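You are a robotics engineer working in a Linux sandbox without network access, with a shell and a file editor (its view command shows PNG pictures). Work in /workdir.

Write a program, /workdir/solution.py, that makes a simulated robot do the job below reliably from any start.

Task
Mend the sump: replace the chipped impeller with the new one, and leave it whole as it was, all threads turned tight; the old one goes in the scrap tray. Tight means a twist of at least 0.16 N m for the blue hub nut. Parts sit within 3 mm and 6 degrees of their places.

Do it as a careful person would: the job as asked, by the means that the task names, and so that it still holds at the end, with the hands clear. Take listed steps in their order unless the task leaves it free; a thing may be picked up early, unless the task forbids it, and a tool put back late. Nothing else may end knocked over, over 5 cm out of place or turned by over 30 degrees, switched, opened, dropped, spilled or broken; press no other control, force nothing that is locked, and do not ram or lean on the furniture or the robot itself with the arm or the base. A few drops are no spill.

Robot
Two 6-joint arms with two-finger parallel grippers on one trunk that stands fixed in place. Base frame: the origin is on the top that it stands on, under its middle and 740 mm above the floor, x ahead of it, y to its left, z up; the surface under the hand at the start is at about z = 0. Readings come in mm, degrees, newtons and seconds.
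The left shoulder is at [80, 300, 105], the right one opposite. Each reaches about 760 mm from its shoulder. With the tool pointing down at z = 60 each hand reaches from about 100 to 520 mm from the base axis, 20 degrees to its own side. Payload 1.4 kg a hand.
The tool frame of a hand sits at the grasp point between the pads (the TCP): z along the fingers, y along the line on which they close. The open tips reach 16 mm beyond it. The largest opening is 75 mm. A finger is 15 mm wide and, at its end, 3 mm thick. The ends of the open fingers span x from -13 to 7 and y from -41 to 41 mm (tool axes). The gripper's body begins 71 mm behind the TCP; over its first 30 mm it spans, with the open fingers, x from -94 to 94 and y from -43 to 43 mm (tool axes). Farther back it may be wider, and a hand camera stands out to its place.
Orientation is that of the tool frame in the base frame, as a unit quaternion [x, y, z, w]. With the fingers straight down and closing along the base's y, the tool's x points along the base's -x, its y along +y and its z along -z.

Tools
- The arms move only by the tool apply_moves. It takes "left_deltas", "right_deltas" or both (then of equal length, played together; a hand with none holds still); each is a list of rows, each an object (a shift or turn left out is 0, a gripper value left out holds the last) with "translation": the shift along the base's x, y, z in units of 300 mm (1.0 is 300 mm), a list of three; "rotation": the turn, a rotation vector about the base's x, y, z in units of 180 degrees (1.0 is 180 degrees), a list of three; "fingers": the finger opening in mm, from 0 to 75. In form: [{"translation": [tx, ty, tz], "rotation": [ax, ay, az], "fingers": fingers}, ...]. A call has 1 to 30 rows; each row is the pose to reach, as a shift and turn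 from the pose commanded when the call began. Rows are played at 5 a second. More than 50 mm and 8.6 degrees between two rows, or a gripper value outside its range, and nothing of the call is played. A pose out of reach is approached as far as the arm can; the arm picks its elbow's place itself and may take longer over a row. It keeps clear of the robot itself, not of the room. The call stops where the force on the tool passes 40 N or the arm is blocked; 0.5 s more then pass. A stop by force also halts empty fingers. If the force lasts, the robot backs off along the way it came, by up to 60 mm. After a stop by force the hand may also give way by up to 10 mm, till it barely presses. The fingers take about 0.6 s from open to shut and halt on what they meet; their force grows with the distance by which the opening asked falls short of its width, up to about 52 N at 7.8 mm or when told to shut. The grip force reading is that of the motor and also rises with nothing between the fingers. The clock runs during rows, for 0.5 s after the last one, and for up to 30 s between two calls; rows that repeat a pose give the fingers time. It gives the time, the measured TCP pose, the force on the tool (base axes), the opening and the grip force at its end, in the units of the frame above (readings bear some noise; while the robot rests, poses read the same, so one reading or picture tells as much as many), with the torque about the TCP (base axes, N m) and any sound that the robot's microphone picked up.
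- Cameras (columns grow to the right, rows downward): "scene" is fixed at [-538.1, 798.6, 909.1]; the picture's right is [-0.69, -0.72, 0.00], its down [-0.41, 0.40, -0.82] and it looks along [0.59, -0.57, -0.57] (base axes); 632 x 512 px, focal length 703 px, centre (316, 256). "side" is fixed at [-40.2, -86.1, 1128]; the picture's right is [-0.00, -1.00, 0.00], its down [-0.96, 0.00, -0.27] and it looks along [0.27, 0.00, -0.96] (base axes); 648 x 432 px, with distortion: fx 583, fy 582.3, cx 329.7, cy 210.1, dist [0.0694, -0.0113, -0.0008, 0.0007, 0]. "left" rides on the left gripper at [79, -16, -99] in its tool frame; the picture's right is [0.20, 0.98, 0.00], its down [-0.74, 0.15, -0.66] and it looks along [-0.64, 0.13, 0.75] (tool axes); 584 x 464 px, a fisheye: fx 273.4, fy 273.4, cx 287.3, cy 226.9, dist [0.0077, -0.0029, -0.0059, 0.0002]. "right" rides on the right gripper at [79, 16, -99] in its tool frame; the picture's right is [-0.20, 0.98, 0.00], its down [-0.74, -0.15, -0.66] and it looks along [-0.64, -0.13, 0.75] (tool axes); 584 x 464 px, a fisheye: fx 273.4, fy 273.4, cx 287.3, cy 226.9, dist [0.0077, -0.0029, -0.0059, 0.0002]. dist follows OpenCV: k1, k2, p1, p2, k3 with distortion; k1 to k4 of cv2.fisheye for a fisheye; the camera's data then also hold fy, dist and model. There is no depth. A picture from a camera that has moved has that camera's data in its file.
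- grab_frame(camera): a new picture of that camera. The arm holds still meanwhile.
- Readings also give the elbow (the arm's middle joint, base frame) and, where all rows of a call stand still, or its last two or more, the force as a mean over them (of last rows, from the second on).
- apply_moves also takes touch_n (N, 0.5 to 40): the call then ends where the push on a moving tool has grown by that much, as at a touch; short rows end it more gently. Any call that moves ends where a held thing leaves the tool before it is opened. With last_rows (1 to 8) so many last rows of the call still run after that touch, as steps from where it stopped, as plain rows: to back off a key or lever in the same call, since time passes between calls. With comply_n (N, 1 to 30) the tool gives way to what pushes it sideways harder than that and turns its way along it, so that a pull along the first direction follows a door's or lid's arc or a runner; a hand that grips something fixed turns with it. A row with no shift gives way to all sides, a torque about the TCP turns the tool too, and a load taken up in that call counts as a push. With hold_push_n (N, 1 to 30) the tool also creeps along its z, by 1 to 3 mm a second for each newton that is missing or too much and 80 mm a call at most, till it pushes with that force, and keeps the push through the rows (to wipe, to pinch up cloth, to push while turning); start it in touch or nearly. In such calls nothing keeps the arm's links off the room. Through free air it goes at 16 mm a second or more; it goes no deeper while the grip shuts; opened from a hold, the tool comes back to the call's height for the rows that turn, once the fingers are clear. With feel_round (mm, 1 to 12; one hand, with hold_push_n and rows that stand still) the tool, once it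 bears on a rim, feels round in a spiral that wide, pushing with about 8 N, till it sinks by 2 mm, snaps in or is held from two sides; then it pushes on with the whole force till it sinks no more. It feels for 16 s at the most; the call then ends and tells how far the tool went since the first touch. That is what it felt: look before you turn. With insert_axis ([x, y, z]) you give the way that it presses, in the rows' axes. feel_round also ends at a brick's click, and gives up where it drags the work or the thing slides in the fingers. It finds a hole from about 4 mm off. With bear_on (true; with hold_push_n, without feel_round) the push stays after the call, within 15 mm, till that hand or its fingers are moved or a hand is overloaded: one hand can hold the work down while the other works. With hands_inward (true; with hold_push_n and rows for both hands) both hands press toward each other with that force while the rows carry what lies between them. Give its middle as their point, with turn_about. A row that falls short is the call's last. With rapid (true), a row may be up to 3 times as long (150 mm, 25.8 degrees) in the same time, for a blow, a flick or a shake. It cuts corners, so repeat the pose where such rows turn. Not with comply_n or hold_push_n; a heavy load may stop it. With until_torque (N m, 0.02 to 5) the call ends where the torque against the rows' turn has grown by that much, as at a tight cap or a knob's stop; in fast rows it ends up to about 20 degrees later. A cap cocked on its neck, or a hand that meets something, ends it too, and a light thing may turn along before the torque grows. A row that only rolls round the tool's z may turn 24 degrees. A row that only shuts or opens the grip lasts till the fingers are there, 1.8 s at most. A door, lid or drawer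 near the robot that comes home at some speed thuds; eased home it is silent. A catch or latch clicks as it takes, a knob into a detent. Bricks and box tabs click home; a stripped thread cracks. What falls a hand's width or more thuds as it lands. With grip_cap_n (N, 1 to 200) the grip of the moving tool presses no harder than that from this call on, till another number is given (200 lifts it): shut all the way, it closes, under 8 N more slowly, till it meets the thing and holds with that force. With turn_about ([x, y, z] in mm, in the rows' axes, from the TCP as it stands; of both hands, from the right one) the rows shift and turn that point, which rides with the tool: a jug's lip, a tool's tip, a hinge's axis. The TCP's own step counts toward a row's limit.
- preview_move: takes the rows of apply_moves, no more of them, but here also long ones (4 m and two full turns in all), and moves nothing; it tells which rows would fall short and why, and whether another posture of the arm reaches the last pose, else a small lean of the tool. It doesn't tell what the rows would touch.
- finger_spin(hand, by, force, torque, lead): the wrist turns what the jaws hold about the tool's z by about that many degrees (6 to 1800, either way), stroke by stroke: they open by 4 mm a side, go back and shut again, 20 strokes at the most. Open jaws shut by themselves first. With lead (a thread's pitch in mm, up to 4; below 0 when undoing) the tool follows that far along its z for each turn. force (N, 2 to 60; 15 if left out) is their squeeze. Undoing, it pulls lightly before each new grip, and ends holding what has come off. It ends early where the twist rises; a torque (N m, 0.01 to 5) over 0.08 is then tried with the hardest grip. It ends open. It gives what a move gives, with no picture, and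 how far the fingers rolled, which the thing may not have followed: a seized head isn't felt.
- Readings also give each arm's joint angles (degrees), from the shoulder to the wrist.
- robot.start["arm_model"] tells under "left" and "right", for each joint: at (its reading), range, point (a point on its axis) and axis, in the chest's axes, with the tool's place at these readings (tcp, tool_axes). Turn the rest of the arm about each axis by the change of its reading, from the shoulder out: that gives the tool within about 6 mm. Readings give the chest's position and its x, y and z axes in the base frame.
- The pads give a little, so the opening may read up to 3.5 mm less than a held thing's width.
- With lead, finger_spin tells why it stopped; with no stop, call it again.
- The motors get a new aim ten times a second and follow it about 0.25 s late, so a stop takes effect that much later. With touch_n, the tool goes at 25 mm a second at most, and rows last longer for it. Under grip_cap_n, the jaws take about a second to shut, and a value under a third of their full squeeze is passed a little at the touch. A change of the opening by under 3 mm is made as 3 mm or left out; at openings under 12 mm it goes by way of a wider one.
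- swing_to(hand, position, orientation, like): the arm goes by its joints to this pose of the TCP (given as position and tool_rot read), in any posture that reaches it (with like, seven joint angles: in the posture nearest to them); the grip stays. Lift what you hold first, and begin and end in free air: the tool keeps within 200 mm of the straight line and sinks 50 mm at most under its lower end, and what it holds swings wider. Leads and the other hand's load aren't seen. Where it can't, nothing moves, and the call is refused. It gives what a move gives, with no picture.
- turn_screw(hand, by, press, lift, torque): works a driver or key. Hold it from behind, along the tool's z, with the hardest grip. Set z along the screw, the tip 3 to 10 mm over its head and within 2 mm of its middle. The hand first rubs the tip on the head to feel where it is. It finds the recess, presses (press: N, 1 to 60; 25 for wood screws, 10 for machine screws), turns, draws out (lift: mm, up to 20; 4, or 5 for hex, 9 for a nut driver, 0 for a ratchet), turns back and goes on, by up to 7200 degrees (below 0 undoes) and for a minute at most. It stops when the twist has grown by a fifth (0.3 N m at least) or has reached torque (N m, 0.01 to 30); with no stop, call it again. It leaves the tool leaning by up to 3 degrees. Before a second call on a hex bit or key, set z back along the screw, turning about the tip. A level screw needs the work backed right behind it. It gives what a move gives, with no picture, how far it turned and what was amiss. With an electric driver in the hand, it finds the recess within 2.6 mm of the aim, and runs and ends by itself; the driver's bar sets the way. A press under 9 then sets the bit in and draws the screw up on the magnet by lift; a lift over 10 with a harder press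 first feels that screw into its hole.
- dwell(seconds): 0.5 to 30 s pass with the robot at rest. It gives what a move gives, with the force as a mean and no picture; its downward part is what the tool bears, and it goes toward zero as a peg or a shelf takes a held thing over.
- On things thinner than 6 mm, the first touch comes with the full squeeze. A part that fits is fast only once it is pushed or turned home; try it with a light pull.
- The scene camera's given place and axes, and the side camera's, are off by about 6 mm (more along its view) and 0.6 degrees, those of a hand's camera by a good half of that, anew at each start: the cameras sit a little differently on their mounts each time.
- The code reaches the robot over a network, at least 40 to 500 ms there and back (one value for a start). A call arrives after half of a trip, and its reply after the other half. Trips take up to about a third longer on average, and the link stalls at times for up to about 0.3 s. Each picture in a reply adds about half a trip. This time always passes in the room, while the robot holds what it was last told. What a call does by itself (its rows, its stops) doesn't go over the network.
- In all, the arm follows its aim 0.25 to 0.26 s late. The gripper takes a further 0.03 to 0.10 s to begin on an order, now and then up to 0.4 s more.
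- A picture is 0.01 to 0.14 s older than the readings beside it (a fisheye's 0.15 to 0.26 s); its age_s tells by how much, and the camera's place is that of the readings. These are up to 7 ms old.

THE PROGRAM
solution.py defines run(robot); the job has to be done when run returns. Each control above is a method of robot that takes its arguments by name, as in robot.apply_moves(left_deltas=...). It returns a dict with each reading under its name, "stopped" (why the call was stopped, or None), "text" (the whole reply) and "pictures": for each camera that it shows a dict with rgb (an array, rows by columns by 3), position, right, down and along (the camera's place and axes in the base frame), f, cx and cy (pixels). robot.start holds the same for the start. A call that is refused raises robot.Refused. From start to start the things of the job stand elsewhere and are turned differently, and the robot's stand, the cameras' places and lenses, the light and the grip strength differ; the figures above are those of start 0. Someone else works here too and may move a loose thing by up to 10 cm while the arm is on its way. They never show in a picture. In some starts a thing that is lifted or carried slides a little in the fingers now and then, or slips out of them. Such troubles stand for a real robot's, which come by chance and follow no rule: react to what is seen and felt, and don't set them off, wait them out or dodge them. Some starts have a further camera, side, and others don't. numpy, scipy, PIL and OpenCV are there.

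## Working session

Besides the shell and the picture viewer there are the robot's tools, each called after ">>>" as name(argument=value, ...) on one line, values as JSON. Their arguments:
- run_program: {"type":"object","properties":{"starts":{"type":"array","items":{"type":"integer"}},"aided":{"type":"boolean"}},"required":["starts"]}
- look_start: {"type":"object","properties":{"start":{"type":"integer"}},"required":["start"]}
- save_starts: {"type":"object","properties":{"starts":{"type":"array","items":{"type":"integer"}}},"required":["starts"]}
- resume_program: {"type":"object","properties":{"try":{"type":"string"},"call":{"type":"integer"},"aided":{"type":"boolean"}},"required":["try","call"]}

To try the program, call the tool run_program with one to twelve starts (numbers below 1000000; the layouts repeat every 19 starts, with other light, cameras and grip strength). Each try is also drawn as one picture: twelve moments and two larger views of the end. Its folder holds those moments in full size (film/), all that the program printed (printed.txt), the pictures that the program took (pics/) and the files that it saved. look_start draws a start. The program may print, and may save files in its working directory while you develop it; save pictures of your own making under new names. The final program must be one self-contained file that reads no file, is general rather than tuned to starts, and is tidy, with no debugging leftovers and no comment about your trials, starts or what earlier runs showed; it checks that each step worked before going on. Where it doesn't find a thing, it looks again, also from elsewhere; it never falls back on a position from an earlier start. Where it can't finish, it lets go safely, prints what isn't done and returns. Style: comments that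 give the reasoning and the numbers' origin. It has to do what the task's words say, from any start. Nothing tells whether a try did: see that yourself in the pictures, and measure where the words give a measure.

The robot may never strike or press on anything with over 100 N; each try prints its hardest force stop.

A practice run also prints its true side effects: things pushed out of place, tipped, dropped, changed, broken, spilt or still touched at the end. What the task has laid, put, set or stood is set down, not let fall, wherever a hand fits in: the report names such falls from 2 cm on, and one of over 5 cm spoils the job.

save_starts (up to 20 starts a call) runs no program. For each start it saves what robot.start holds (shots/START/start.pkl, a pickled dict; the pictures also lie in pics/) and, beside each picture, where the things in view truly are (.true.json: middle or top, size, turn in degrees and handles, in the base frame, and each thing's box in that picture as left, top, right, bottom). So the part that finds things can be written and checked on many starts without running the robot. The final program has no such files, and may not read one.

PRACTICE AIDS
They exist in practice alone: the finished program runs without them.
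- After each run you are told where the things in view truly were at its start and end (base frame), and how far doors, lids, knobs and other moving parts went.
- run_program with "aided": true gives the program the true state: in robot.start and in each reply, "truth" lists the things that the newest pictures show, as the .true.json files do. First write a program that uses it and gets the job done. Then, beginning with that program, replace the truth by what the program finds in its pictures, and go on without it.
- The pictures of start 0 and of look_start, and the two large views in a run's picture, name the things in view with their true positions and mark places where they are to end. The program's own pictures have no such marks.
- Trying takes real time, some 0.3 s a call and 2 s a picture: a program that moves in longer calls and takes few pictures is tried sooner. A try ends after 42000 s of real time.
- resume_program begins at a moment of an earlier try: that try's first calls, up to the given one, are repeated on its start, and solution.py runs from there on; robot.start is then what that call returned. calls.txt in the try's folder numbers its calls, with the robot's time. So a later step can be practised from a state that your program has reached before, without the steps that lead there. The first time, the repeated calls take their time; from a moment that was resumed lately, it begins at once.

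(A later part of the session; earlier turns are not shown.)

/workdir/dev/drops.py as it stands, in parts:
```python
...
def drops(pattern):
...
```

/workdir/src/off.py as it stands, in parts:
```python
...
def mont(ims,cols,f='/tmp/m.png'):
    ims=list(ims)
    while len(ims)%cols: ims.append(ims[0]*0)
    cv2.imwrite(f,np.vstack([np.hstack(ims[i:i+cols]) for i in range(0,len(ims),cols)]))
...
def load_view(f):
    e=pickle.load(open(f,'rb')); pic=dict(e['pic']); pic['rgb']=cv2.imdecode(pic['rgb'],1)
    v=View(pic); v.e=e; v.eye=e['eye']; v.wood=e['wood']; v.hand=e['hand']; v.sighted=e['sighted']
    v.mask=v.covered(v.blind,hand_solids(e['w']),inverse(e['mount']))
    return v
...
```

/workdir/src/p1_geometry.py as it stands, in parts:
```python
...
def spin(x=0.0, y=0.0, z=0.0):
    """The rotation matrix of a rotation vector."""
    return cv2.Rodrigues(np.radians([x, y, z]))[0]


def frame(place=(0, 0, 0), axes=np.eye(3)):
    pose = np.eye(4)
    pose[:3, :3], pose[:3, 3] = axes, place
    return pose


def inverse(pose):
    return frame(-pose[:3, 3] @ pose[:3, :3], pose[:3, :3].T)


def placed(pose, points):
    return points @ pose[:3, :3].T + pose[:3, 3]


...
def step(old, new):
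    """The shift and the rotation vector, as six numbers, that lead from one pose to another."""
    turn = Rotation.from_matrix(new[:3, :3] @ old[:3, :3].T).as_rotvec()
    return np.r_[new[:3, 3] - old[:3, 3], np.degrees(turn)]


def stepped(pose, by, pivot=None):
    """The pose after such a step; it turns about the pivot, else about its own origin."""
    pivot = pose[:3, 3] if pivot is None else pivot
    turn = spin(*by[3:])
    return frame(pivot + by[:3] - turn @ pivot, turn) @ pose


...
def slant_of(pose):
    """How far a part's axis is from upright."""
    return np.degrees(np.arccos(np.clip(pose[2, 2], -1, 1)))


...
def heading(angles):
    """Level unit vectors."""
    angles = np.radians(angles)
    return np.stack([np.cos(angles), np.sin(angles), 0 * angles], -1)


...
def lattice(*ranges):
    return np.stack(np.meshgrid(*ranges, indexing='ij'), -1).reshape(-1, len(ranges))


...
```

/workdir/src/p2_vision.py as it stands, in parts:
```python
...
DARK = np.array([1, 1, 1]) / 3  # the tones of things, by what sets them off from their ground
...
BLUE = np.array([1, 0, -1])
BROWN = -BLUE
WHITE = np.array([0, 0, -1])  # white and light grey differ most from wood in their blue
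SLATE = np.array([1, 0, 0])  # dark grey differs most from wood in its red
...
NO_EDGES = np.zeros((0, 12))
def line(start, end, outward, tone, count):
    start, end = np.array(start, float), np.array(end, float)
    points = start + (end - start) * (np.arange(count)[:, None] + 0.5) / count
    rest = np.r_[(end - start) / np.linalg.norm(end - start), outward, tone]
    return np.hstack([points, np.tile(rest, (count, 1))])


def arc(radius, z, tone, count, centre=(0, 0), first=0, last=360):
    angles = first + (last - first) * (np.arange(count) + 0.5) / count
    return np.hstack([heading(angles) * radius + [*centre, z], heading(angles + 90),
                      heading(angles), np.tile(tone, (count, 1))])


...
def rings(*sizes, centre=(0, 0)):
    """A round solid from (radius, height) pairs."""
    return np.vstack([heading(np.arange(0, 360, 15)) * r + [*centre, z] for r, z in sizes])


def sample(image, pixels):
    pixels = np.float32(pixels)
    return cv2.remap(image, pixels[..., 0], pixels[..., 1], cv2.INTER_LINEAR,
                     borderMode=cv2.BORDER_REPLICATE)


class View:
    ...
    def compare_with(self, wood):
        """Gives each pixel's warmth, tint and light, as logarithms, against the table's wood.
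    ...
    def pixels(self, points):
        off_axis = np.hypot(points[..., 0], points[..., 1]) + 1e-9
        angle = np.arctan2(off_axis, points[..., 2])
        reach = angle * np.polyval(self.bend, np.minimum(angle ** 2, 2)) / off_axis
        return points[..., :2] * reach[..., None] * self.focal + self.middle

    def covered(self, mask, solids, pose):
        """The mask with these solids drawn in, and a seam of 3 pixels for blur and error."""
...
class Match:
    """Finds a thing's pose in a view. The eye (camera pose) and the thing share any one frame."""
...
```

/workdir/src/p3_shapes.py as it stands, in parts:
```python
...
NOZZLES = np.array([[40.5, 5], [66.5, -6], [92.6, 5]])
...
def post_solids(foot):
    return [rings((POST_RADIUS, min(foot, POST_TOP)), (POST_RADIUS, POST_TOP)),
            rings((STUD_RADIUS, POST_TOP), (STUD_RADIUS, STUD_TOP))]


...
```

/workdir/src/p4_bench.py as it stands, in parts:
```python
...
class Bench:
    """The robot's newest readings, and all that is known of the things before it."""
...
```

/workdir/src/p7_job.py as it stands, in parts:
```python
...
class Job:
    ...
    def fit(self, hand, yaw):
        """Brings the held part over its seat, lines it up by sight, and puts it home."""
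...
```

```bash
cd /workdir/src; cat dev.py d_stat.py off.py mk.sh; cat ../dev/drops.py ../dev/l.py
```

```text
# ---- development hooks (not part of the final program) ----
import pickle, time, traceback
np.set_printoptions(suppress=True, linewidth=250, precision=2)
_log = open('log.txt', 'w', buffering=1)
def log(*a): print(*a, file=_log)
_moves = []
_t0 = time.time(); _previews = [0]
class _Kill(Exception): pass
def _guard():
    if time.time() - _t0 > 2700 or _previews[0] > 1500: raise _Kill('dev guard')
_call = Bench.call
def _logged_call(self, control, **kw):
    r = _call(self, control, **kw); self.ncall = getattr(self, 'ncall', 0) + 1
    extra = [l for l in r['text'].split('\n') if not (l.startswith(('left_', 'right_', 'chest', 't:', 'head pan', 'stops so far')) or 'joints allow' in l)]
    if extra: log('   !!', r['t'], [e.split('; the commanded')[0].split('(the readings')[0] for e in extra])
    _guard()
    return r
Bench.call = _logged_call
_play = Hand.play
def _logged_play(self, aims, *a, **kw):
    q0, a0 = self.joints, self.aim
    try: return _play(self, aims, *a, **kw)
    finally:
        import sys
        f = sys._getframe(1); names = []
        while f and len(names) < 3:
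            if not f.f_code.co_name.startswith(('_', '<', 'follow')): names.append(f.f_code.co_name)
            f = f.f_back
        T = self.pose; r = self.bench.reply
        hp = (T @ self.in_hand) if self.held else None
        tr = [(t['centre'], t['yaw'], t['tilt']) for t in r.get('truth') or [] if self.held and 'centre' in t and t['name'].endswith(self.held.name)]
        log(f"{r['t']:.0f}", self.name[0], '<'.join(names), T[:3, 3].round(1), f'yaw {yaw_of(T):.0f} tilt {180-slant_of(T):.1f}', 'F', self.reading('wrist_force'), 'T', self.reading('torque'), 'w', self.opening,
            '' if hp is None else f'part {hp[:3,3].round(1)} sl {slant_of(hp):.1f}', *tr)
        _moves.append(dict(hand=self.name, t=r['t'], by=names, q0=q0, a0=a0, aims=np.array(aims), aim=self.aim, q=self.joints, F=self.reading('wrist_force'), T=self.reading('torque'), p=self.reading('position'), held=self.held and self.held.name, stopped=r['stopped']))
Hand.play = _logged_play
_fit = Match.fit
_fits = []
def _logged_fit(self, *a, **kw):
    p0 = self.pose; _fit(self, *a, **kw)
    _fits.append(f'{getattr(self.shape, "__name__", "?")}:{self.share:.2f}/{self.count} d{step(p0, self.pose).round(1)}'); return self
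Match.fit = _logged_fit
_vinit = View.__init__
def _v(self, pic): _vinit(self, pic); self.pic = pic
View.__init__ = _v
_look = Hand.look; _n = [0]
def _logged_look(self):
    _n[0] += 1; before = dict(offsets=self.offsets.copy(), origin=self.origin.copy(), in_hand=self.in_hand, n=len(self.sightings))
    if _fits: log('     fits', *_fits); _fits.clear()
    v = _look(self)
    pic = dict(v.pic); pic['rgb'] = cv2.imencode('.png', np.asarray(pic['rgb']))[1]
    pickle.dump(dict(pic=pic, hand=self.name, q=self.joints, w=self.opening, mount=self.mount, eye=v.eye, before=before, offsets=self.offsets, origin=self.origin, sighted=v.sighted,
                     sighting=self.sightings[-1] if v.sighted else None, held=self.held and self.held.name, in_hand=self.in_hand, wood=self.wood, truth=self.bench.reply.get('truth'),
                     parts={p.name: (p.state, p.pose) for p in self.bench.parts}), open(f'look_{_n[0]:03d}.pkl', 'wb'))
    log(f'  LOOK {_n[0]}', self.name[0], v.sighted, *_fits, 'S', self.origin.round(1), '' if not self.held else f'inhand {self.in_hand[:3,3].round(1)}'); _fits.clear()
    return v
Hand.look = _logged_look
_run = run
def run(robot):
    t0 = time.time()
    try: _run(robot)
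    except Exception: log(traceback.format_exc()); print(traceback.format_exc()[-600:])
    pickle.dump((_moves, {k: robot.start[k] for k in ('arm_model', 'chest position', 'chest axes') if k in robot.start}), open('moves.pkl', 'wb'))
    log('real', time.time() - t0, 'cpu', time.process_time())
_carry = Planner.carry
def _logged_carry(self, part, goals, *a):
    t = time.process_time(); w = _carry(self, part, goals, *a)
    if w is None: log('  PLAN', part.name, None); return w
    T0, T1 = part.pose @ inverse(w.grip), w.goal @ inverse(w.grip)
    log('  PLAN', part.name, w.hand.name, 'from', part.pose[:3, 3].round(), 'to', w.goal[:3, 3].round(), f'yaws {yaw_of(T0):.0f} {yaw_of(T1):.0f} tilt {180 - slant_of(T0):.0f} cpu {time.process_time() - t:.1f}', *a)
    return w
Planner.carry = _logged_carry
_find = Bench.find
def _logged_find(self, part, views, **kw):
    ok = _find(self, part, views, **kw); log('  FIND', part.name, ok, part.pose[:3, 3].round(1), f'yaw {yaw_of(part.pose):.1f}', *_fits[-2:]); _fits.clear(); return ok
Bench.find = _logged_find
_allows = Hand.allows
def _logged_allows(self, route, *poses):
    _previews[0] += 1; _guard(); ok = _allows(self, route, *poses)
    pose = poses[0] if poses else route and route[-1]
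    if not ok: log('  refused', self.name, None if pose is None else (pose[:3, 3].round(), f'yaw {yaw_of(pose):.0f} tilt {180-slant_of(pose):.0f}'), 'no route' if route is None else '')
    return ok
Hand.allows = _logged_allows
_inspect = Bench.inspect
def _logged_inspect(self, part, view):
    n = len(_fits); p = _inspect(self, part, view); best = max(_fits[n:], key=lambda f: int(f.split('/')[1].split()[0])); del _fits[n:]
    log('  INSPECT', part.name, None if p is None else step(part.seat, p).round(1), best); return p
Bench.inspect = _logged_inspect
_see_held = Hand.see_held
def _logged_see_held(self, view):
    n = len(_fits); ok = _see_held(self, view); best = max(_fits[n:], key=lambda f: int(f.split('/')[1].split()[0])); _fits[n:] = [best]; return ok
Hand.see_held = _logged_see_held
def _traced(name):
    f = getattr(Job, name)
    def g(self, *a, **kw):
        log(f"STEP {self.bench.reply['t']:.0f} c{getattr(self.bench, 'ncall', 0)}", name, *[x.name for x in a if hasattr(x, 'name')])
        r = f(self, *a, **kw)
        if name in ('snap_on', 'slip_on', 'start_nut'): log('STEP   ->', r)
        return r
    setattr(Job, name, g)
for _name in 'begin empty search take_off scrap put_on finish snap_on slip_on start_nut tighten_nut stand_down'.split(): _traced(_name)
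_advance = Job.advance
def _logged_advance(self):
    _dump(self)
    try: _advance(self)
    except Exception as e: log(f"STEP {self.bench.reply['t']:.0f} !!!!", type(e).__name__, e); raise
Job.advance = _logged_advance

_feel = Hand.feel_in
def _logged_feel(self, goal):
    log('STEP   feel'); r = _feel(self, goal); log('STEP   feel ->', r); return r
Hand.feel_in = _logged_feel
def _dump(job):
    b = job.bench
    if not job.begun: pickle.dump(dict(b.robot.start), open('start.pkl', 'wb')); return
    pickle.dump(dict(job={k: v for k, v in vars(job).items() if isinstance(v, (bool, int, float, str))},
        bench={k: np.float32(v) if v.dtype == float else v for k, v in vars(b).items() if isinstance(v, np.ndarray)}, parts={p.name: (p.state, p.pose) for p in b.parts},
        berths={p.name: v for p, v in job.planner.berths.items()},
        hands=[{k: (v.name if isinstance(v, Part) else v) for k, v in vars(h).items() if k not in ('bench', 'chain')} for h in job.hands]), open(f"state_{b.reply['t']:.0f}.pkl", 'wb'))
def _restore(job, run, t):
    s = pickle.load(open(f'/workdir/runs/{run}/state_{t}.pkl', 'rb')); b = job.bench; named = {p.name: p for p in b.parts}
    vars(job).update(s['job']); vars(b).update(s['bench'])
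    for n, (st, pose) in s['parts'].items(): named[n].state, named[n].pose = st, pose
    job.planner.berths = {named[n]: v for n, v in s['berths'].items()}
    for h, d in zip(job.hands, s['hands']): vars(h).update(d); h.held = named.get(d['held'])
RESUME = None
_init = Job.__init__
def _resumed_init(self, robot):
    if not RESUME: return _init(self, robot)
    class R:
        start = pickle.load(open(f'/workdir/runs/{RESUME[0]}/start.pkl', 'rb'))
    _init(self, R); self.bench.robot, self.bench.reply = robot, robot.start; _restore(self, *RESUME)
Job.__init__ = _resumed_init

# ---- dev: let go at random points of the carries, and record how the parts land ----
def _truth(bench, part):
    return [(t['centre'], t['yaw'], t['tilt']) for t in bench.reply.get('truth') or [] if 'centre' in t and t['name'].endswith(part.name)]
def _run(robot):
    job = Job(robot); job.advance(); b = job.bench
    rng = np.random.default_rng(int(abs(np.sum(robot.start['left_position'])) * 1000))
    for part in b.nut, b.arm, b.screen, b.old, b.new:
        for k in range(4):
            try:
                berth = job.planner.berths.get(part)
                goal = (raised(b.tray.pose, 4) if part is b.old else berth) if part.aboard else part.seat
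                way = job.reach_for(part, goal); job.pick_up(part, way); hand = way.hand
                top = raised(way.goal, max(job.planner.lift_from(part, way.goal), 50 * (not on_sump(way.goal))))
                route = hand.route(hand.pose, hand.carrying(top), part, hand.in_hand)
                n = int(rng.integers(1, len(route))); hand.lag = np.zeros(6)
                aims = [hand.aim_at(p) for p in route[:n + 1]]
                rows = hand.rows(aims[-30:]); pose = route[n - 1] @ hand.in_hand
                rows[-1]['fingers'] = part.hub + 6
                if len(rows) > 1: rows[-2]['fingers'] = part.hub + 6
                hand.held = None; b.call('apply_moves', **{f'{hand.name}_deltas': rows}); hand.aim = aims[-1] if not b.reply['stopped'] else hand.joints
                part.pose, part.state = pose, 'lost'; hand.set_fingers(part.hub + GAP)
                for h in job.hands: job.withdraw(h)
                first = _n[0] + 1; seen = []; views = []
                for aside in (0, 0, 0), (-70, 70, 0), (-70, -70, 0):
                    views.append(job.look_at(pose[:3, 3] + aside)); seen += _truth(b, part)
                c = np.array(seen[0][0]) - hand.origin if seen else None
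                log('STEP DROP', part.name, 'from', pose[:3, 3].round(), 'looks', first, _n[0], 'lands', None if c is None else (c.round(), seen[0][1:]))
                if not seen or seen[0][2] > 5 or c[2] > 22 or c[2] > 13.5 and part is not b.old or not b.find(part, views, within=200):
                    part.state = 'scrapped'
                    if c is not None and c[2] > 50: return
                    if c is not None: b.mark(part.distance(MAP, upright(c * (1, 1, 0), seen[0][1])) < 10, False)
                    break
            except (Mishap, GiveUp, robot.Refused) as e:
                log('STEP !!!!', e)
                if any(h.held for h in job.hands) or part.aboard or part.state == 'lost': return
                part.state = 'scrapped'; break
# offline helpers
import os; os.environ['OMP_NUM_THREADS']='1'; os.environ['OPENBLAS_NUM_THREADS']='1'
import glob,pickle,sys,time
for _f in sorted(glob.glob('/workdir/src/p[0-9]*.py')): exec(compile(open(_f).read(),_f,'exec'))
np.set_printoptions(suppress=True,linewidth=200,precision=2)
def draw(m,img=None,sc=1,window=2):
    v=m.view
    if img is None: img=cv2.resize(np.uint8(np.clip(v.image,0,255))[...,::-1],None,fx=sc,fy=sc,interpolation=cv2.INTER_CUBIC)
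    P,uv,n,t=m.outline()
    if not len(P): return img
    o,c=v.edge_offsets(uv,n,t,window)
    for p,a,b in zip(uv,o,c):
        cv2.circle(img,tuple(np.int32(((p+.5)*sc-.5)*16)),16,(0,255,0) if b>.035 and abs(a)<1 else (0,0,255),-1,cv2.LINE_AA,4)
    return img
def mont(ims,cols,f='/tmp/m.png'):
    ims=list(ims)
    while len(ims)%cols: ims.append(ims[0]*0)
    cv2.imwrite(f,np.vstack([np.hstack(ims[i:i+cols]) for i in range(0,len(ims),cols)]))
def find_mount(view,name,w):
    eye=camera_mount(name); e=finger_edges(w)
    m=Match(view,eye,lambda _:[(e,[])],np.eye(4),view.blind)
    m.seek(lattice(*[np.arange(-8,8.1)]*3),eye[:3,3],2.5).fit([3,3,3,.25,.25,.25],eye[:3,3],(4,3,2,2))
    return inverse(m.pose)@eye,m
def old_snap(f,closed=True,st=0):
    h='left' if 'left' in f else 'right'
    d=pickle.load(open(f'/workdir/shots/{st}/start.pkl','rb')); M,_=find_mount(View(d['pictures'][h]),h,74.9)
    e=pickle.load(open(f'/workdir/runs/{f}.pkl','rb')); v=View(e['pic']); mk=v.covered(v.blind,hand_solids(e['w']),inverse(M))
    dq=np.array({'left':[-.41,.75,-.39,1.28,.13,-1.94],'right':[-0.41,1.16,-0.94,2.25,1.27,-2.09]}[h])
    T=frame((-283,-60,0))@Chain(d,h).forward(e['q']+dq)[0]
    m=Match(v,T@M,lambda eye:sump_layers(eye,closed),np.eye(4),mk).fit([4,4,4,.5,.5,.5],T[:3,3],(8,5,3,2,2))
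    T=inverse(m.pose)@T
    return v,T,M,mk,m,e
def top(v,eye,c,z,half,res):
    G=lattice(np.arange(-half[0],half[0],res),np.arange(-half[1],half[1],res),[z]).reshape(len(np.arange(-half[0],half[0],res)),-1,3)
    return sample(v.image,v.pixels(placed(inverse(eye)@c,G)))
def load_view(f):
    e=pickle.load(open(f,'rb')); pic=dict(e['pic']); pic['rgb']=cv2.imdecode(pic['rgb'],1)
    v=View(pic); v.e=e; v.eye=e['eye']; v.wood=e['wood']; v.hand=e['hand']; v.sighted=e['sighted']
    v.mask=v.covered(v.blind,hand_solids(e['w']),inverse(e['mount']))
    return v
class FakeRobot:
    def __init__(s,st): s.start=pickle.load(open(f'/workdir/shots/{st}/start.pkl','rb'))
def mapimg(a): return np.ascontiguousarray(a[::-1,::-1])
#!/bin/bash
cd /workdir/src; cat p[0-9]*.py "$@" > /workdir/solution.py; python3 -m py_compile /workdir/solution.py
exec(open('/workdir/src/off.py').read())
import re
def drops(pattern):
    out=[]
    for f in sorted(glob.glob(f'/workdir/runs/{pattern}/log.txt')):
        for l in open(f):
            m=re.match(r'STEP DROP (.*) from \[(.*?)\] looks (\d+) (\d+)',l)
            if m:
                fs=[f'{f[:-8]}/look_{k:03d}.pkl' for k in range(int(m[3]),int(m[4])+1)]
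                es=[pickle.load(open(x,'rb')) for x in fs]
                tr=[t for e in es for t in e['truth'] or [] if 'centre' in t and t['name'].endswith(m[1])]
                st=pickle.load(open(f[:-8]+'/start.pkl','rb')); S=np.array([t for t in st['truth'] if 'screen' in t['name']][0]['centre'])*(1,1,0)
                out.append(dict(name=m[1],start=np.array(m[2].split(),float),files=fs,id=f'{f[14:-8]}:{m[3]}',centre=tr[-1]['centre']-S if tr else None,yaw=tr and tr[-1]['yaw'],tilt=tr and tr[-1]['tilt']))
    return out
def crop(v,c,half=45,size=240,img=None):
    p=v.pixels(placed(inverse(v.eye),np.array(c,float))); r=half*273/np.linalg.norm(v.eye[:3,3]-c); s=size/2/r
    M=np.array([[s,0,size/2-s*p[0]],[0,s,size/2-s*p[1]]])
    return cv2.warpAffine(np.uint8(np.clip(v.image,0,255))[...,::-1] if img is None else img,M,(size,size),flags=cv2.INTER_CUBIC),M
import sys,re
# compact log: dev/l.py run from_t to_t [regex-to-drop]
f=sys.argv[1]; a=float(sys.argv[2]); b=float(sys.argv[3]); drop=sys.argv[4] if len(sys.argv)>4 else '^$'
t=0
for l in open(f'/workdir/runs/{f}/log.txt'):
    m=re.match(r'(\d+) ',l)
    if m: t=int(m.group(1))
    l=re.sub(r"'stops so far[^']*',? ?|'head pan[^']*',? ?",'',l)
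    if re.search(r'!! \S+ \[\]',l): continue
    if a<=t<=b and not re.search(drop,l):
        l=re.sub(r'<(run|take_off|put_on|g|advance)\b','',l.rstrip()); l=re.sub(r'\[ +','[',l); l=re.sub(r' +',' ',l); l=re.sub(r'\.0\b','',l); l=re.sub(r' T \[\S+ \S+ (\S+?) ?\]',r' Tz \1',l)
        print(l[:230])
```

```bash
cd /workdir; python3 -c "
exec(open('dev/drops.py').read())
for d in drops('038_*'): print(d['id'],d['name'],d['start'],None if d['centre'] is None else d['centre'].round(),d['yaw'],d['tilt'])
"; grep -h -A12 'slipped' runs/037_start501/log.txt | cut -c1-200 | head -5; ls runs/037_start501 runs/037_start502; cat runs/037_start501/printed.txt runs/037_start502/printed.txt | cut -c1-300; cat shots/0/pics/000_scene.true.json | head -c 2500
```

```text
038_start0:13 hub nut [ 31.  72. 130.] [55. 33. 85.] 175.0 180
038_start1:13 hub nut [  96. -279.   68.] [  79. -267.   10.] 105.0 180
038_start1:18 spray arm [ 35.  21. 140.] [62. 17. 86.] -80.0 177
038_start10:13 hub nut [  97. -204.  134.] [  99. -187.   10.] -83.0 0
038_start10:18 hub nut [  94. -152.   72.] [  99. -166.   10.] -77.0 0
038_start10:23 hub nut [  95. -146.   76.] [ 107. -163.   10.] -76.0 0
038_start10:28 spray arm [ 66. 107. 155.] [ 37. 111.  13.] -179.0 9
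038_start10:33 filter screen [ 110. -310.  190.] [  53. -324.   24.] -140.0 9
038_start10:40 new impeller [  6.   5. 142.] [ 4. 54. 66.] -106.0 180
038_start2:13 hub nut [136.  74. 103.] [196.  32.  10.] -2.0 0
038_start2:18 hub nut [151.   6.  88.] [202.   6.  10.] 17.0 0
038_start2:23 hub nut [ 89. -11. 108.] [156. -10.  10.] 179.0 180
038_start2:28 spray arm [ 82.  69. 107.] None [] []
038_start2:33 filter screen [  1.  -1. 141.] None [] []
038_start3:13 hub nut [ 49. 236.  69.] [ 57. 205.  10.] 13.0 0
038_start3:18 hub nut [ 11.  17. 139.] [36. -9. 92.] 25.0 90
038_start4:13 hub nut [ -29. -183.  126.] [ -15. -175.   10.] -56.0 0
038_start4:18 spray arm [-73.  41. 124.] [-62.  32.  96.] -78.0 90
038_start5:13 hub nut [  1.   2. 139.] [  1.   7. 132.] 1.0 41
038_start6:13 hub nut [ 36. 239.  68.] [ 37. 211.  10.] 8.0 0
038_start6:20 spray arm [ 49.  77. 110.] [41. 58. 87.] -64.0 0
038_start7:13 hub nut [101.  44. 113.] [162.  16.  10.] -139.0 0
038_start7:18 hub nut [ 95.  -1. 107.] [294.  84.  10.] -71.0 180
038_start7:23 spray arm [ 35.  25. 139.] [  8.  -4. 125.] -114.0 42
038_start8:13 hub nut [  35. -269.   66.] [  32. -251.   10.] -64.0 0
038_start8:18 hub nut [  7. -12. 140.] [ 13. -30. 122.] 65.0 11
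runs/037_start501:
calls.txt
film
film.png
pics
printed.txt
solution.py

runs/037_start502:
calls.txt
film
film.png
pics
printed.txt
solution.py
Trying again: the spray arm slipped out of the left hand.
Trying again: neither hand can take the spray arm.
Trying again: neither hand can take the spray arm.
Trying again: neither hand can take the spray arm.
Trying again: neither hand can take the spray arm.
Trying again: neither hand can take the spray arm.
Trying again: neither hand can take the spray arm.
Trying again: neither hand can take the spray arm.
Trying again: neither hand can take the spray arm.
Trying again: neither hand can take the spray arm.
Trying again: neither hand can take the spray arm.
Trying again: neither hand can take the spray arm.
Trying again: neither hand can take the spray arm.
Trying again: neither hand can take the spray arm.
Trying again: neither hand can take the spray arm.
Not in its place, or not fast: spray arm, hub nut
Trying again: the hub nut slipped out of the right hand.
Giving up: the hub nut is nowhere to be seen.
Not in its place, or not fast: chipped impeller, new impeller, filter screen, spray arm, hub nut
{"time_s": 0.0, "things": [{"name": "new impeller", "centre": [83.0, 150.0, 11.0], "size": [48.0, 46.0, 22.0], "yaw": 133.0, "tilt": 0, "foot_top_z": [0.0, 22.0], "box": [328, 376, 355, 398]}, {"name": "filter screen", "centre": [283.0, 60.0, 83.0], "size": [164.0, 164.0, 22.0], "yaw": -90.0, "tilt": 0, "foot_top_z": [72.0, 94.0], "box": [259, 262, 343, 311]}, {"name": "spare spray arm", "centre": [283.0, 60.0, 104.0], "size": [300.0, 42.0, 20.0], "yaw": -90.0, "tilt": 0, "foot_top_z": [94.0, 114.0], "box": [260, 240, 357, 303]}, {"name": "blue hub nut", "centre": [283.0, 60.0, 125.0], "size": [34.0, 34.0, 20.0], "yaw": -90.0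, "tilt": 0, "foot_top_z": [115.0, 135.0], "box": [291, 256, 310, 273]}, {"name": "scrap tray", "top": [314.0, -146.0, 4.0], "size": [110.0, 90.0], "yaw": 109.0}, {"name": "sump leaflet", "centre": [506.0, -240.0, 133.0], "size": [420.0, 193.0, 265.0], "yaw": -89.0, "tilt": 0, "foot_top_z": [0.0, 265.0], "box": [242, 94, 414, 262]}, {"name": "white key cap", "centre": [348.0, 450.0, 14.0], "size": [20.0, 16.0, 28.0], "yaw": -95.0, "tilt": 0, "foot_top_z": [0.0, 28.0], "box": [105, 381, 121, 401]}, {"name": "scrap tray", "centre": [314.0, -146.0, 13.0], "size": [120.0, 100.0, 25.0], "yaw": -71.0, "tilt": 0, "foot_top_z": [0.0, 25.0], "box": [332, 239, 391, 285]}, {"name": "purple key cap", "centre": [348.0, 510.0, 14.0], "size": [20.0, 16.0, 28.0], "yaw": -85.0, "tilt": 0, "foot_top_z": [0.0, 28.0], "box": [73, 399, 91, 420]}, {"name": "panel fascia", "centre": [233.0, 475.0, 21.0], "size": [270.0, 100.0, 41.0], "yaw": -92.0, "tilt": 0, "foot_top_z": [0.0, 41.0], "box": [43, 375, 223, 509]}, {"name": "thumb nut", "centre": [418.0, 540.0, 8.0], "size": [27.0, 27.0, 15.0], "yaw": -90.0, "tilt": 0, "foot_top_z": [0.0, 15.0], "box": [38, 391, 56, 406]}, {"name": "red key cap", "centre": [348.0, 570.0, 14.0], "size": [20.0, 16.0, 28.0], "yaw": -100.0, "tilt": 0, "foot_top_z": [0.0, 28.0], "box": [40, 418, 58, 439]}, {"name": "thumb nut", "centre": [418.0, 610.0, 8.0], "size": [27.0, 27.0, 15.0], "yaw": -90.0, "tilt": 0, "foot_top_z": [0.0, 15.0], "box": [0, 412, 17, 428]}, {"name": "green key cap", "centre": [348.0, 630.0, 14.0], "size": [20.0, 16.0, 28.0], "yaw": -80.0, "tilt": 0, "foot_top_z": [0.0, 28.0], "box": [4, 437, 24, 460]}, {"name": "grey bonnet", "centre": [173.0, -600.0, 30.0], "size": [42.0, 42.0, 60.0], "yaw": -90.0, "tilt": 0, "foot_top_z": [0.0, 60.0], "box":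 [521, 193, 539, 219]}]}grep: runs/037_start501/log.txt: No such file or directory
```

```bash
cd /workdir; grep -H slipped runs/0[3]*/printed.txt | grep -v '031_\|038_' | sed 's/runs.//;s/.printed.txt:Trying again: the//' ; cat > /tmp/a.py <<'E'
exec(open('/workdir/dev/drops.py').read())
D={d['id']:d for d in drops('038_*')}
ims=[]
for k in ['038_start1:18','038_start4:18','038_start10:40','038_start3:18']:
    v=load_view(D[k]['files'][0]); v.compare_with(v.wood)
    ims.append(np.uint8(np.clip(v.image,0,255))[...,::-1])
mont(ims,2)
E
python3 /tmp/a.py
```

```text
032_start111 filter screen slipped out of the left hand.
033_start200 filter screen slipped out of the right hand.
033_start200 spray arm slipped out of the right hand.
033_start214 chipped impeller slipped out of the right hand.
033_start219 filter screen slipped out of the left hand.
037_start411 spray arm slipped out of the left hand.
037_start501 spray arm slipped out of the left hand.
037_start502 hub nut slipped out of the right hand.
037_start503 spray arm slipped out of the right hand.
```

View /tmp/m.png

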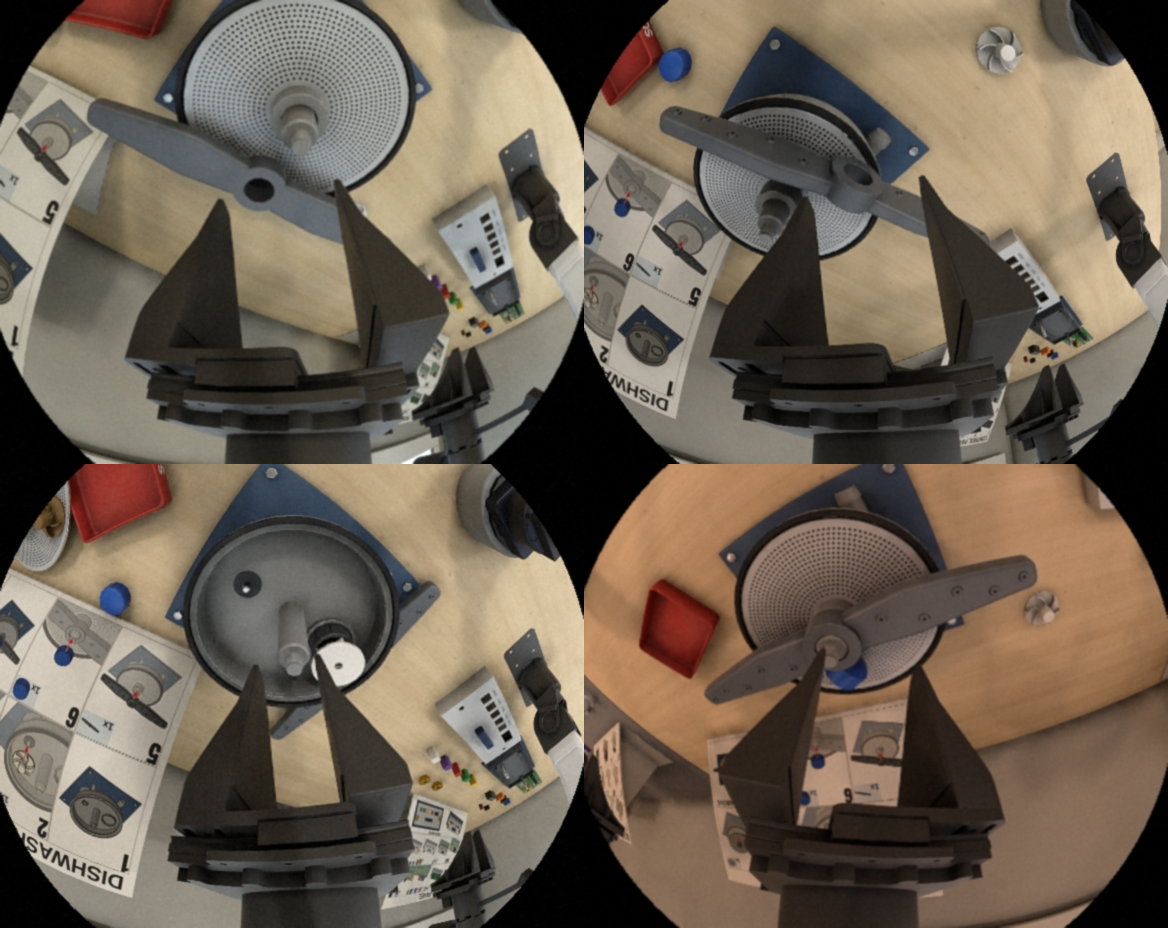

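```bash
cd /workdir; cat > /tmp/a.py <<'E'
exec(open('/workdir/dev/drops.py').read())
D={d['id']:d for d in drops('038_*')}
ims=[]
for k in ['038_start1:18','038_start4:18','038_start10:40','038_start3:18','038_start10:33','038_start10:28']:
    v=load_view(D[k]['files'][1]); v.compare_with(v.wood)
    w,t,l=np.moveaxis(v.shades,-1,0)
    grey=(w<-.11)&(w>-1.1)&(np.abs(t)<.15)
    im=np.zeros(w.shape+(3,),np.uint8)
    im[grey&(l>-.3)]=255; im[grey&(l<-.3)&(l>-.6)]=(0,255,255); im[grey&(l<-.6)&(l>-.9)]=(0,160,0); im[grey&(l<-.9)&(l>-1.4)]=(0,0,200); im[grey&(l<-1.4)]=(90,0,90)
    im[w<-1.3]=(255,120,0); im[(w<-1.3)&(l<-1.2)]=(140,40,0); im[(w>.25)&(t>-.2)&(l<-.3)]=(0,90,160)
    ims.append(im[:330,40:540])
mont(ims,3)
E
python3 /tmp/a.py
```

```text
(no output)
```

View /tmp/m.png

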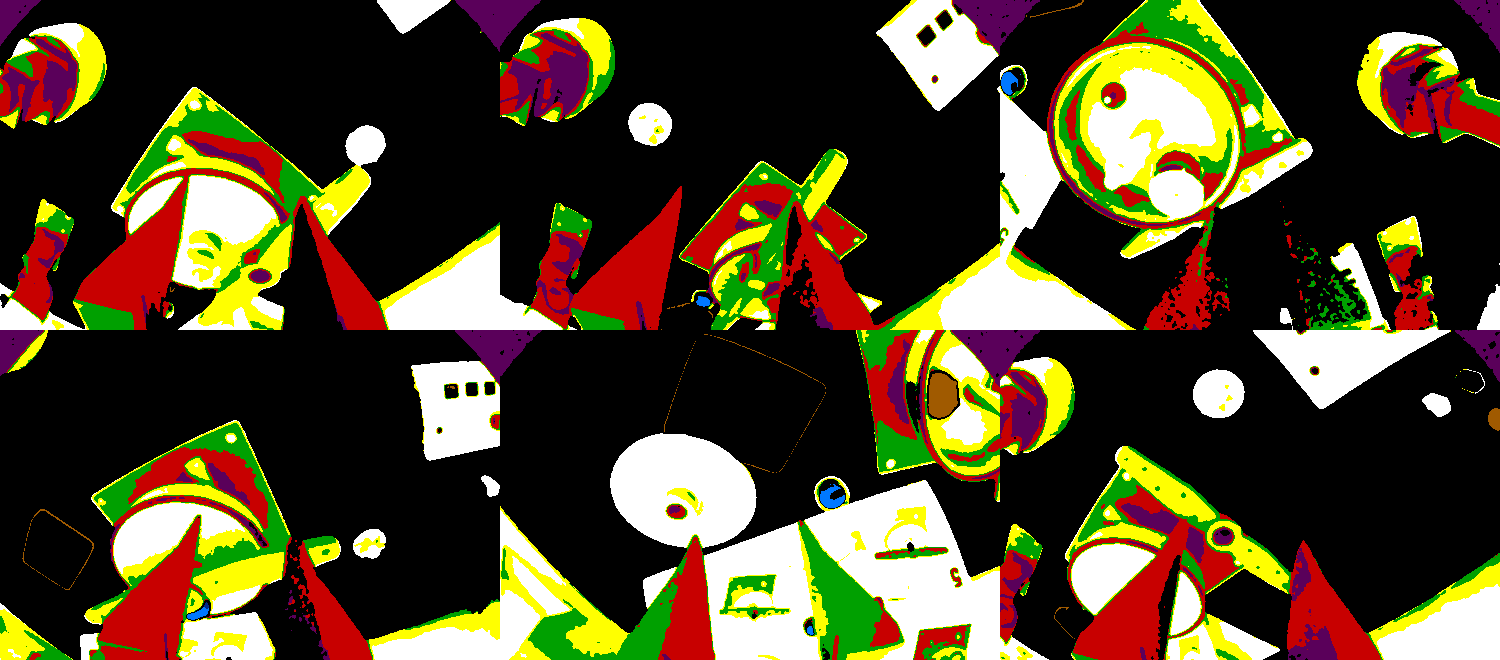

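```bash
cd /workdir; cat > /tmp/a.py <<'E'
exec(open('/workdir/src/off.py').read())
import collections
R=collections.defaultdict(list)
pts={'hub nut':rings((4,20),(10,20),(15,18)),'spray arm':lattice([-120,-105,-80,-55,-30,30,55,80,105,120],[-7,0,7],[12.7]),'filter screen':rings((40,3),(55,3),(70,3)),'chipped impeller':rings((12,6),(19,6)),'new impeller':rings((12,6),(19,6))}
for run in sorted(glob.glob('runs/03[23]_*')):
    for f in sorted(glob.glob(run+'/look_*.pkl'))[10::3]:
        v=load_view(f)
        if v.wood is None or v.e['held']: continue
        v.compare_with(v.wood); P=v.e['parts']
        def rec(k,p):
            uv=v.pixels(placed(inverse(v.eye),p)); ok=sample(v.mask,uv[None])[0]==0
            ray=v.eye[:3,3]-p.mean(0)
            if ok.mean()>.7 and ray[2]/np.linalg.norm(ray)>.75: R[k].append(np.median(sample(v.shades,uv[None])[0][ok],0))
        for n,p in pts.items():
            st,pose=P[n]
            if st=='loose' or st=='seated' and ('imp' not in n or P['filter screen'][0]=='loose'): rec(n+' '+st,placed(pose,p))
        d=np.sign(v.eye[:2,3]); rec('plate',np.array([[92*d[0],70*d[1],3.5],[70*d[0],92*d[1],3.5],[80*d[0],76*d[1],3.5]]))
        if P['filter screen'][0]=='loose' and np.hypot(*v.eye[:2,3])<150: rec('tub',lattice([-45,-35,35,45],[-15,0,15],[45]))
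for k in sorted(R):
    a=np.array(R[k]); print(f'{k:26}',len(a),*[np.percentile(a[:,i],[3,25,50,75,97]) for i in range(3)])
E
python3 /tmp/a.py
```

```text
chipped impeller seated    23 [0.36 0.39 0.4  0.43 0.46] [0.04 0.05 0.06 0.06 0.07] [-1.23 -1.11 -0.98 -0.89 -0.81]
filter screen loose        5 [-0.37 -0.36 -0.36 -0.35 -0.35] [-0.05 -0.05 -0.04 -0.04 -0.03] [-0.38 -0.12 -0.12 -0.09 -0.  ]
filter screen seated       50 [-0.4  -0.38 -0.37 -0.37 -0.35] [-0.05 -0.05 -0.04 -0.04 -0.03] [-0.5  -0.38 -0.34 -0.21 -0.05]
hub nut loose              26 [-1.56 -1.49 -1.45 -1.36 -1.26] [-0.13 -0.12 -0.1  -0.09 -0.07] [-0.77 -0.68 -0.63 -0.52 -0.41]
hub nut seated             15 [-1.56 -1.5  -1.48 -1.43 -1.33] [-0.13 -0.11 -0.1  -0.08 -0.07] [-0.81 -0.79 -0.73 -0.68 -0.54]
new impeller loose         7 [-0.29 -0.27 -0.26 -0.25 -0.04] [-0.03 -0.03 -0.03 -0.03  0.01] [-0.28 -0.21 -0.13 -0.01  0.1 ]
new impeller seated        21 [-0.32 -0.29 -0.29 -0.28 -0.24] [-0.04 -0.03 -0.03 -0.03 -0.02] [-0.42 -0.25 -0.15 -0.12 -0.03]
plate                      78 [-0.94 -0.86 -0.84 -0.8  -0.76] [-0.07 -0.06 -0.05 -0.04 -0.03] [-1.15 -0.9  -0.74 -0.67 -0.56]
spray arm loose            45 [-0.45 -0.44 -0.43 -0.42 -0.4 ] [-0.05 -0.05 -0.05 -0.04 -0.03] [-0.72 -0.65 -0.58 -0.53 -0.44]
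spray arm seated           41 [-0.45 -0.44 -0.42 -0.41 -0.4 ] [-0.05 -0.05 -0.05 -0.05 -0.03] [-0.65 -0.57 -0.52 -0.47 -0.37]
tub                        42 [-0.34 -0.33 -0.32 -0.31 -0.3 ] [-0.04 -0.04 -0.04 -0.03 -0.02] [-0.46 -0.36 -0.28 -0.22 -0.17]
```

```bash
mkdir -p /tmp/w; cd /workdir; cat > dev/proto.py <<'E'
exec(open('/workdir/dev/drops.py').read())
from scipy.spatial import ConvexHull
def silhouette(hulls, eye, tone):
    edges = []
    for hull in hulls:
        facing, lines = hull.equations @ (*eye, 1) > 0, []
        for face, corner in zip(*np.nonzero(facing[:, None] & ~facing[hull.neighbors])):
            start, end = hull.points[np.delete(hull.simplices[face], corner)]
            outward = hull.equations[[face, hull.neighbors[face, corner]], :3].sum(0)
            lines.append(line(start, end, outward, tone, 1 + int(np.linalg.norm(end - start) / 4)))
        lines = np.vstack(lines)
        for other in hulls:
            if other is not hull:
                rate = (lines[:, :3] - eye) @ other.equations[:, :3].T + 1e-9
                reach = (1 - other.equations @ (*eye, 1)) / rate
                lines = lines[np.where(rate < 0, reach, -9).max(1) > np.where(rate > 0, reach, 9).min(1)]
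        edges.append(lines)
    return np.vstack(edges)
def bore(radius, z, side, eye, centre=(0, 0), tone=DARK, count=16):
    ray = eye - (*centre, z)
    return arc(radius, z, tone, count, centre) if side * ray[2] > 0.3 * np.linalg.norm(ray) else NO_EDGES
class FR:
    start = {}
B = Bench(FR)
PARTS = {p.name: p for p in B.parts}
def setup(p, shade, tone, middle, marks):
    p.shade, p.tone, p.middle, p.marks = np.array(shade), tone, np.array([0, 0, middle]), marks
    p.hulls = [ConvexHull(s) for s in p.solids]
    p.all_round = lambda eye: [(np.vstack([silhouette(p.hulls, eye, tone), *marks(eye)]), [])]
setup(B.nut, (-1.45, -0.1, -0.65), BLUE, 10, lambda eye: [bore(6.2, 0, -1, eye)])
setup(B.arm, (-0.43, -0.05, -0.6), SLATE, 8, lambda eye: [bore(1.15, 16.3, 1, eye, n, count=6) for n in (*NOZZLES, *-NOZZLES)])
setup(B.screen, (-0.37, -0.04, -0.2), WHITE, 2, lambda eye: [bore(11.6, 21.5, 1, eye)])
setup(B.old, (0.4, 0.06, -0.9), BROWN, 6, lambda eye: [bore(3.2, 0, -1, eye)])
setup(B.new, (-0.26, -0.03, 0), WHITE, 6, lambda eye: [bore(3.2, 0, -1, eye)])

def glimpses(part, views, low, high):
    rng = np.random.default_rng(0)
    spread = np.array([0.05 + 0.12 * abs(part.shade[0]), 0.08, 0.35])
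    layers = [np.float32(np.dstack([np.exp(-0.5 * (((view.shades - part.shade) / spread) ** 2).sum(2)), np.ones(view.mask.shape)]) * (view.mask == 0)[..., None]) for view in views]
    cloud = rng.uniform(-1, 1, (5000, 3)) * (*(part.core + part.radius + 14), 0)
    distance = part.distance(cloud, np.eye(4))
    cloud = np.vstack([cloud[distance < -4][:30], cloud[(distance > 4) & (distance < 14)][:30]])
    def axes(tried): return Rotation.from_euler('yz', tried[:, 3:], degrees=True).as_matrix()
    def merit(tried):
        points = cloud @ axes(tried).transpose(0, 2, 1) + tried[:, None, :3]
        like, seen = sum(sample(layer, view.pixels(placed(inverse(view.eye), points))) for view, layer in zip(views, layers)).reshape(-1, 2, 30, 2).sum(2).T
        share = (like + 10) / (seen + 30)
        return share[0] * (1 - share[1])
    low, high = np.r_[low, -45 * part.wide, -90], np.r_[high, 45 * part.wide, 90]
    tried = rng.uniform(low, high, (20000, 5))
    tried = tried[np.argsort(-merit(tried))[:200]]
    for pace in np.geomspace(20, 2, 12):
        mutants = np.clip(tried + rng.normal(0, 1, (12, *tried.shape)) * pace * np.r_[1, 1, 1.5, 1, 0.5], low - (0,0,0,0,99), high + (0,0,0,0,99))
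        mutants[0] = tried
        merits = merit(mutants.reshape(-1, 5)).reshape(12, -1)
        tried, merits = mutants[merits.argmax(0), range(len(tried))], merits.max(0)
    out = []
    while merits.max() > 0.3 and len(out) < 4:
        best = tried[merits.argmax()]
        out.append((frame(best[:3], axes(best[None])[0]), merits.max()))
        merits[np.linalg.norm(tried[:, :2] - best[:2], axis=1) < 30] = 0
    return out
def over(view, part, height):
    solids = post_solids(height + 10) if height < 120 else []
    solids += [placed(o.pose, s) for o in B.parts for s in o.solids if o is not part and o.state in ('seated', 'loose') and o.pose[2, 3] > height]
    solids += [rings((90, 76), (89, 58), (75, 20))] * int(height < 35)
    return view.covered(view.mask, solids, inverse(view.eye))
def fit_across(part, pose, sights, spread, windows):
    middle = frame(part.middle); pivot = (pose @ middle)[:3, 3]
    prior = np.diag(1.0 / np.square(spread))
    matches = [Match(view, view.eye, part.all_round, pose, mask).fit(spread, pivot, windows) for view, mask in sights]
    used = [m for m in matches if m.count > 8]
    if used:
        pull = sum((m.weight + prior) @ step(pose @ middle, m.pose @ middle) for m in used)
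        pose = stepped(pose, np.linalg.solve(sum(m.weight for m in used) + prior, pull), pivot)
    return pose, matches
def lie_of(part, views, glimpse):
    sights = [(v, over(v, part, glimpse[2, 3])) for v in views]
    if not part.round: slants = lattice(np.arange(0, 360, 30), [0])
    elif part.wide: slants = lattice([-12, 0, 12], [-12, 0, 12])
    else: slants = [heading(a)[:2] * s for s in range(0, 181, 30) for a in np.linspace(0, 360, 1 + int(11 * np.sin(np.radians(s))), endpoint=False)]
    found = []
    for slant in slants:
        pose = glimpse @ frame((0, 0, 0), spin(*slant)) @ frame(-part.middle)
        for spread, windows in ([5] * 3 + [10] * 3, (8, 5, 3)), ([3] * 3 + [6] * 3, (4, 2)), ([1.5] * 3 + [1] * 3, (2, 2)):
            pose, matches = fit_across(part, pose, sights, spread, windows)
        count = sum(m.count for m in matches); total = sum(m.count / m.share for m in matches if m.share)
        found.append((count * count / max(total, 1), count / max(total, 1), pose, matches))
    return sorted(found, key=lambda f: -f[0])
def views_of(d):
    vs = [load_view(f) for f in d['files']]
    for v in vs: v.compare_with(v.wood)
    for n, (st, pose) in vs[0].e['parts'].items(): PARTS[n].state, PARTS[n].pose = st, pose
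    return vs
E
cat > /tmp/a.py <<'E'
exec(open('/workdir/dev/proto.py').read())
for d in drops('038_*')[int(sys.argv[1])::2]:
    if d['centre'] is None: continue
    p=PARTS[d['name']]; vs=views_of(d); t=time.time()
    g=glimpses(p,vs,(*(d['start'][:2]-250),5),(*(d['start'][:2]+250),140)); t1=time.time()-t
    k=int(np.argmin([np.linalg.norm(x[0][:2,3]-d['centre'][:2]) for x in g]))
    f=lie_of(p,vs,g[k][0])
    alt=[x for x in f if x[2][:3,2]@f[0][2][:3,2]<.7][:1]
    print(d['id'][4:],d['name'],d['centre'].round(),d['tilt'],'|',k,np.round([x[1] for x in g],2),(g[k][0][:3,3]-d['centre']).round(),f'| {f[0][0]:.0f} {f[0][1]:.2f}',(placed(f[0][2],np.array([0,0,10.]))-d['centre']).round(),f'sl {slant_of(f[0][2]):.0f}',*[f'alt {a[0]:.0f} sl {slant_of(a[2]):.0f}' for a in alt],f'{t1:.0f}s {time.time()-t:.0f}s',flush=True)
E
(python3 /tmp/a.py 0 > /tmp/w/0.txt 2>&1 & python3 /tmp/a.py 1 > /tmp/w/1.txt 2>&1; wait); cat /tmp/w/[01].txt | sed 's/  */ /g'
```

```text
start0:13 hub nut [55. 33. 85.] 180 | 0 [0.47 0.43 0.41 0.37] [-3. 7. 7.] | 80 0.94 [-0. -0. -1.] sl 179 alt 58 sl 28 1s 2s
start1:18 spray arm [62. 17. 86.] 177 | 1 [0.45 0.43 0.43 0.41] [ 18. -6. -13.] | 215 0.82 [ 0. -0. -0.] sl 178 alt 155 sl 65 1s 2s
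start10:18 hub nut [ 99. -166. 10.] 0 | 0 [0.59 0.48 0.45 0.41] [ 7. -6. -5.] | 160 0.98 [ 1. -1. -3.] sl 4 alt 138 sl 65 1s 2s
start10:28 spray arm [ 37. 111. 13.] 9 | 0 [0.55 0.51 0.47 0.47] [16. 2. 5.] | 90 0.50 [ 9. 1. -6.] sl 168 alt 78 sl 3 1s 2s
start10:40 new impeller [ 4. 54. 66.] 180 | 1 [0.47 0.45 0.44 0.44] [ 115. -126. -35.] | 52 0.56 [ 121. -127. -40.] sl 138 alt 33 sl 69 1s 3s
start2:18 hub nut [202. 6. 10.] 0 | 0 [0.71 0.41 0.35 0.34] [ 1. 3. -0.] | 171 1.00 [ 2. 0. -1.] sl 8 alt 151 sl 56 1s 3s
start3:13 hub nut [ 57. 205. 10.] 0 | 0 [0.62] [-0. 0. 6.] | 168 0.99 [ 1. 0. -1.] sl 7 alt 153 sl 46 1s 3s
start4:13 hub nut [ -15. -175. 10.] 0 | 0 [0.67 0.42 0.38 0.35] [ 3. -3. -5.] | 169 1.00 [ 1. -1. -2.] sl 4 alt 138 sl 65 1s 3s
start5:13 hub nut [ 1. 7. 132.] 41 | 0 [0.56 0.5 0.48 0.37] [-7. 11. 8.] | 124 0.95 [-0. 1. 1.] sl 40 alt 97 sl 140 1s 2s
start6:20 spray arm [41. 58. 87.] 0 | 0 [0.58 0.57 0.56 0.56] [-4. 4. -1.] | 260 0.81 [ 0. 0. -0.] sl 0 alt 163 sl 180 1s 2s
start7:18 hub nut [294. 84. 10.] 180 | 0 [0.38 0.33 0.32] [ 1. -1. 3.] | 180 1.00 [ 3. -0. -1.] sl 175 alt 135 sl 9 1s 2s
start8:13 hub nut [ 32. -251. 10.] 0 | 0 [0.68] [ 4. -1. -5.] | 157 0.98 [ 3. -3. -3.] sl 4 alt 123 sl 175 1s 2s
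start1:13 hub nut [ 79. -267. 10.] 180 | 0 [0.46 0.42 0.41 0.4 ] [-1. -3. 11.] | 202 0.95 [ 1. -2. -1.] sl 179 alt 153 sl 6 1s 3s
start10:13 hub nut [ 99. -187. 10.] 0 | 0 [0.51 0.48 0.48 0.48] [ 4. -6. -3.] | 166 0.98 [ 1. -1. -2.] sl 2 alt 130 sl 179 1s 3s
start10:23 hub nut [ 107. -163. 10.] 0 | 0 [0.57 0.49 0.47 0.45] [ 4. -6. -2.] | 158 0.99 [ 1. -1. -2.] sl 5 alt 121 sl 177 1s 3s
start10:33 filter screen [ 53. -324. 24.] 9 | 0 [0.6 0.46 0.42 0.41] [ -2. 1. -19.] | 455 0.98 [ 0. -2. -1.] sl 9 1s 2s
start2:13 hub nut [196. 32. 10.] 0 | 0 [0.64 0.57 0.36] [ 5. 2. -5.] | 98 1.00 [ 3. -1. -3.] sl 7 alt 87 sl 48 1s 2s
start2:23 hub nut [156. -10. 10.] 180 | 0 [0.54 0.39] [2. 1. 7.] | 194 1.00 [ 1. -1. -1.] sl 178 alt 144 sl 14 1s 3s
start3:18 hub nut [36. -9. 92.] 90 | 0 [0.4 0.31] [15. -9. -1.] | 65 0.87 [-3. 1. 4.] sl 57 alt 51 sl 100 1s 3s
start4:18 spray arm [-62. 32. 96.] 90 | 1 [0.47 0.45 0.44 0.43] [ 1. 24. 8.] | 25 0.26 [ 1. 18. 8.] sl 29 alt 22 sl 142 1s 2s
start6:13 hub nut [ 37. 211. 10.] 0 | 0 [0.67] [-3. 2. 2.] | 165 1.00 [-0. 1. -0.] sl 6 alt 128 sl 173 1s 3s
start7:13 hub nut [162. 16. 10.] 0 | 0 [0.65 0.33] [ 5. -2. 0.] | 131 0.99 [ 2. 0. -2.] sl 9 alt 123 sl 46 1s 2s
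start7:23 spray arm [ 8. -4. 125.] 42 | 0 [0.5 0.47 0.45 0.43] [ 7. 6. -12.] | 138 0.65 [-0. 0. 0.] sl 38 alt 64 sl 97 1s 2s
start8:18 hub nut [ 13. -30. 122.] 11 | 0 [0.58 0.41 0.41 0.34] [-3. -0. 4.] | 134 0.92 [ 0. 0. -1.] sl 16 alt 113 sl 167 1s 2s
```

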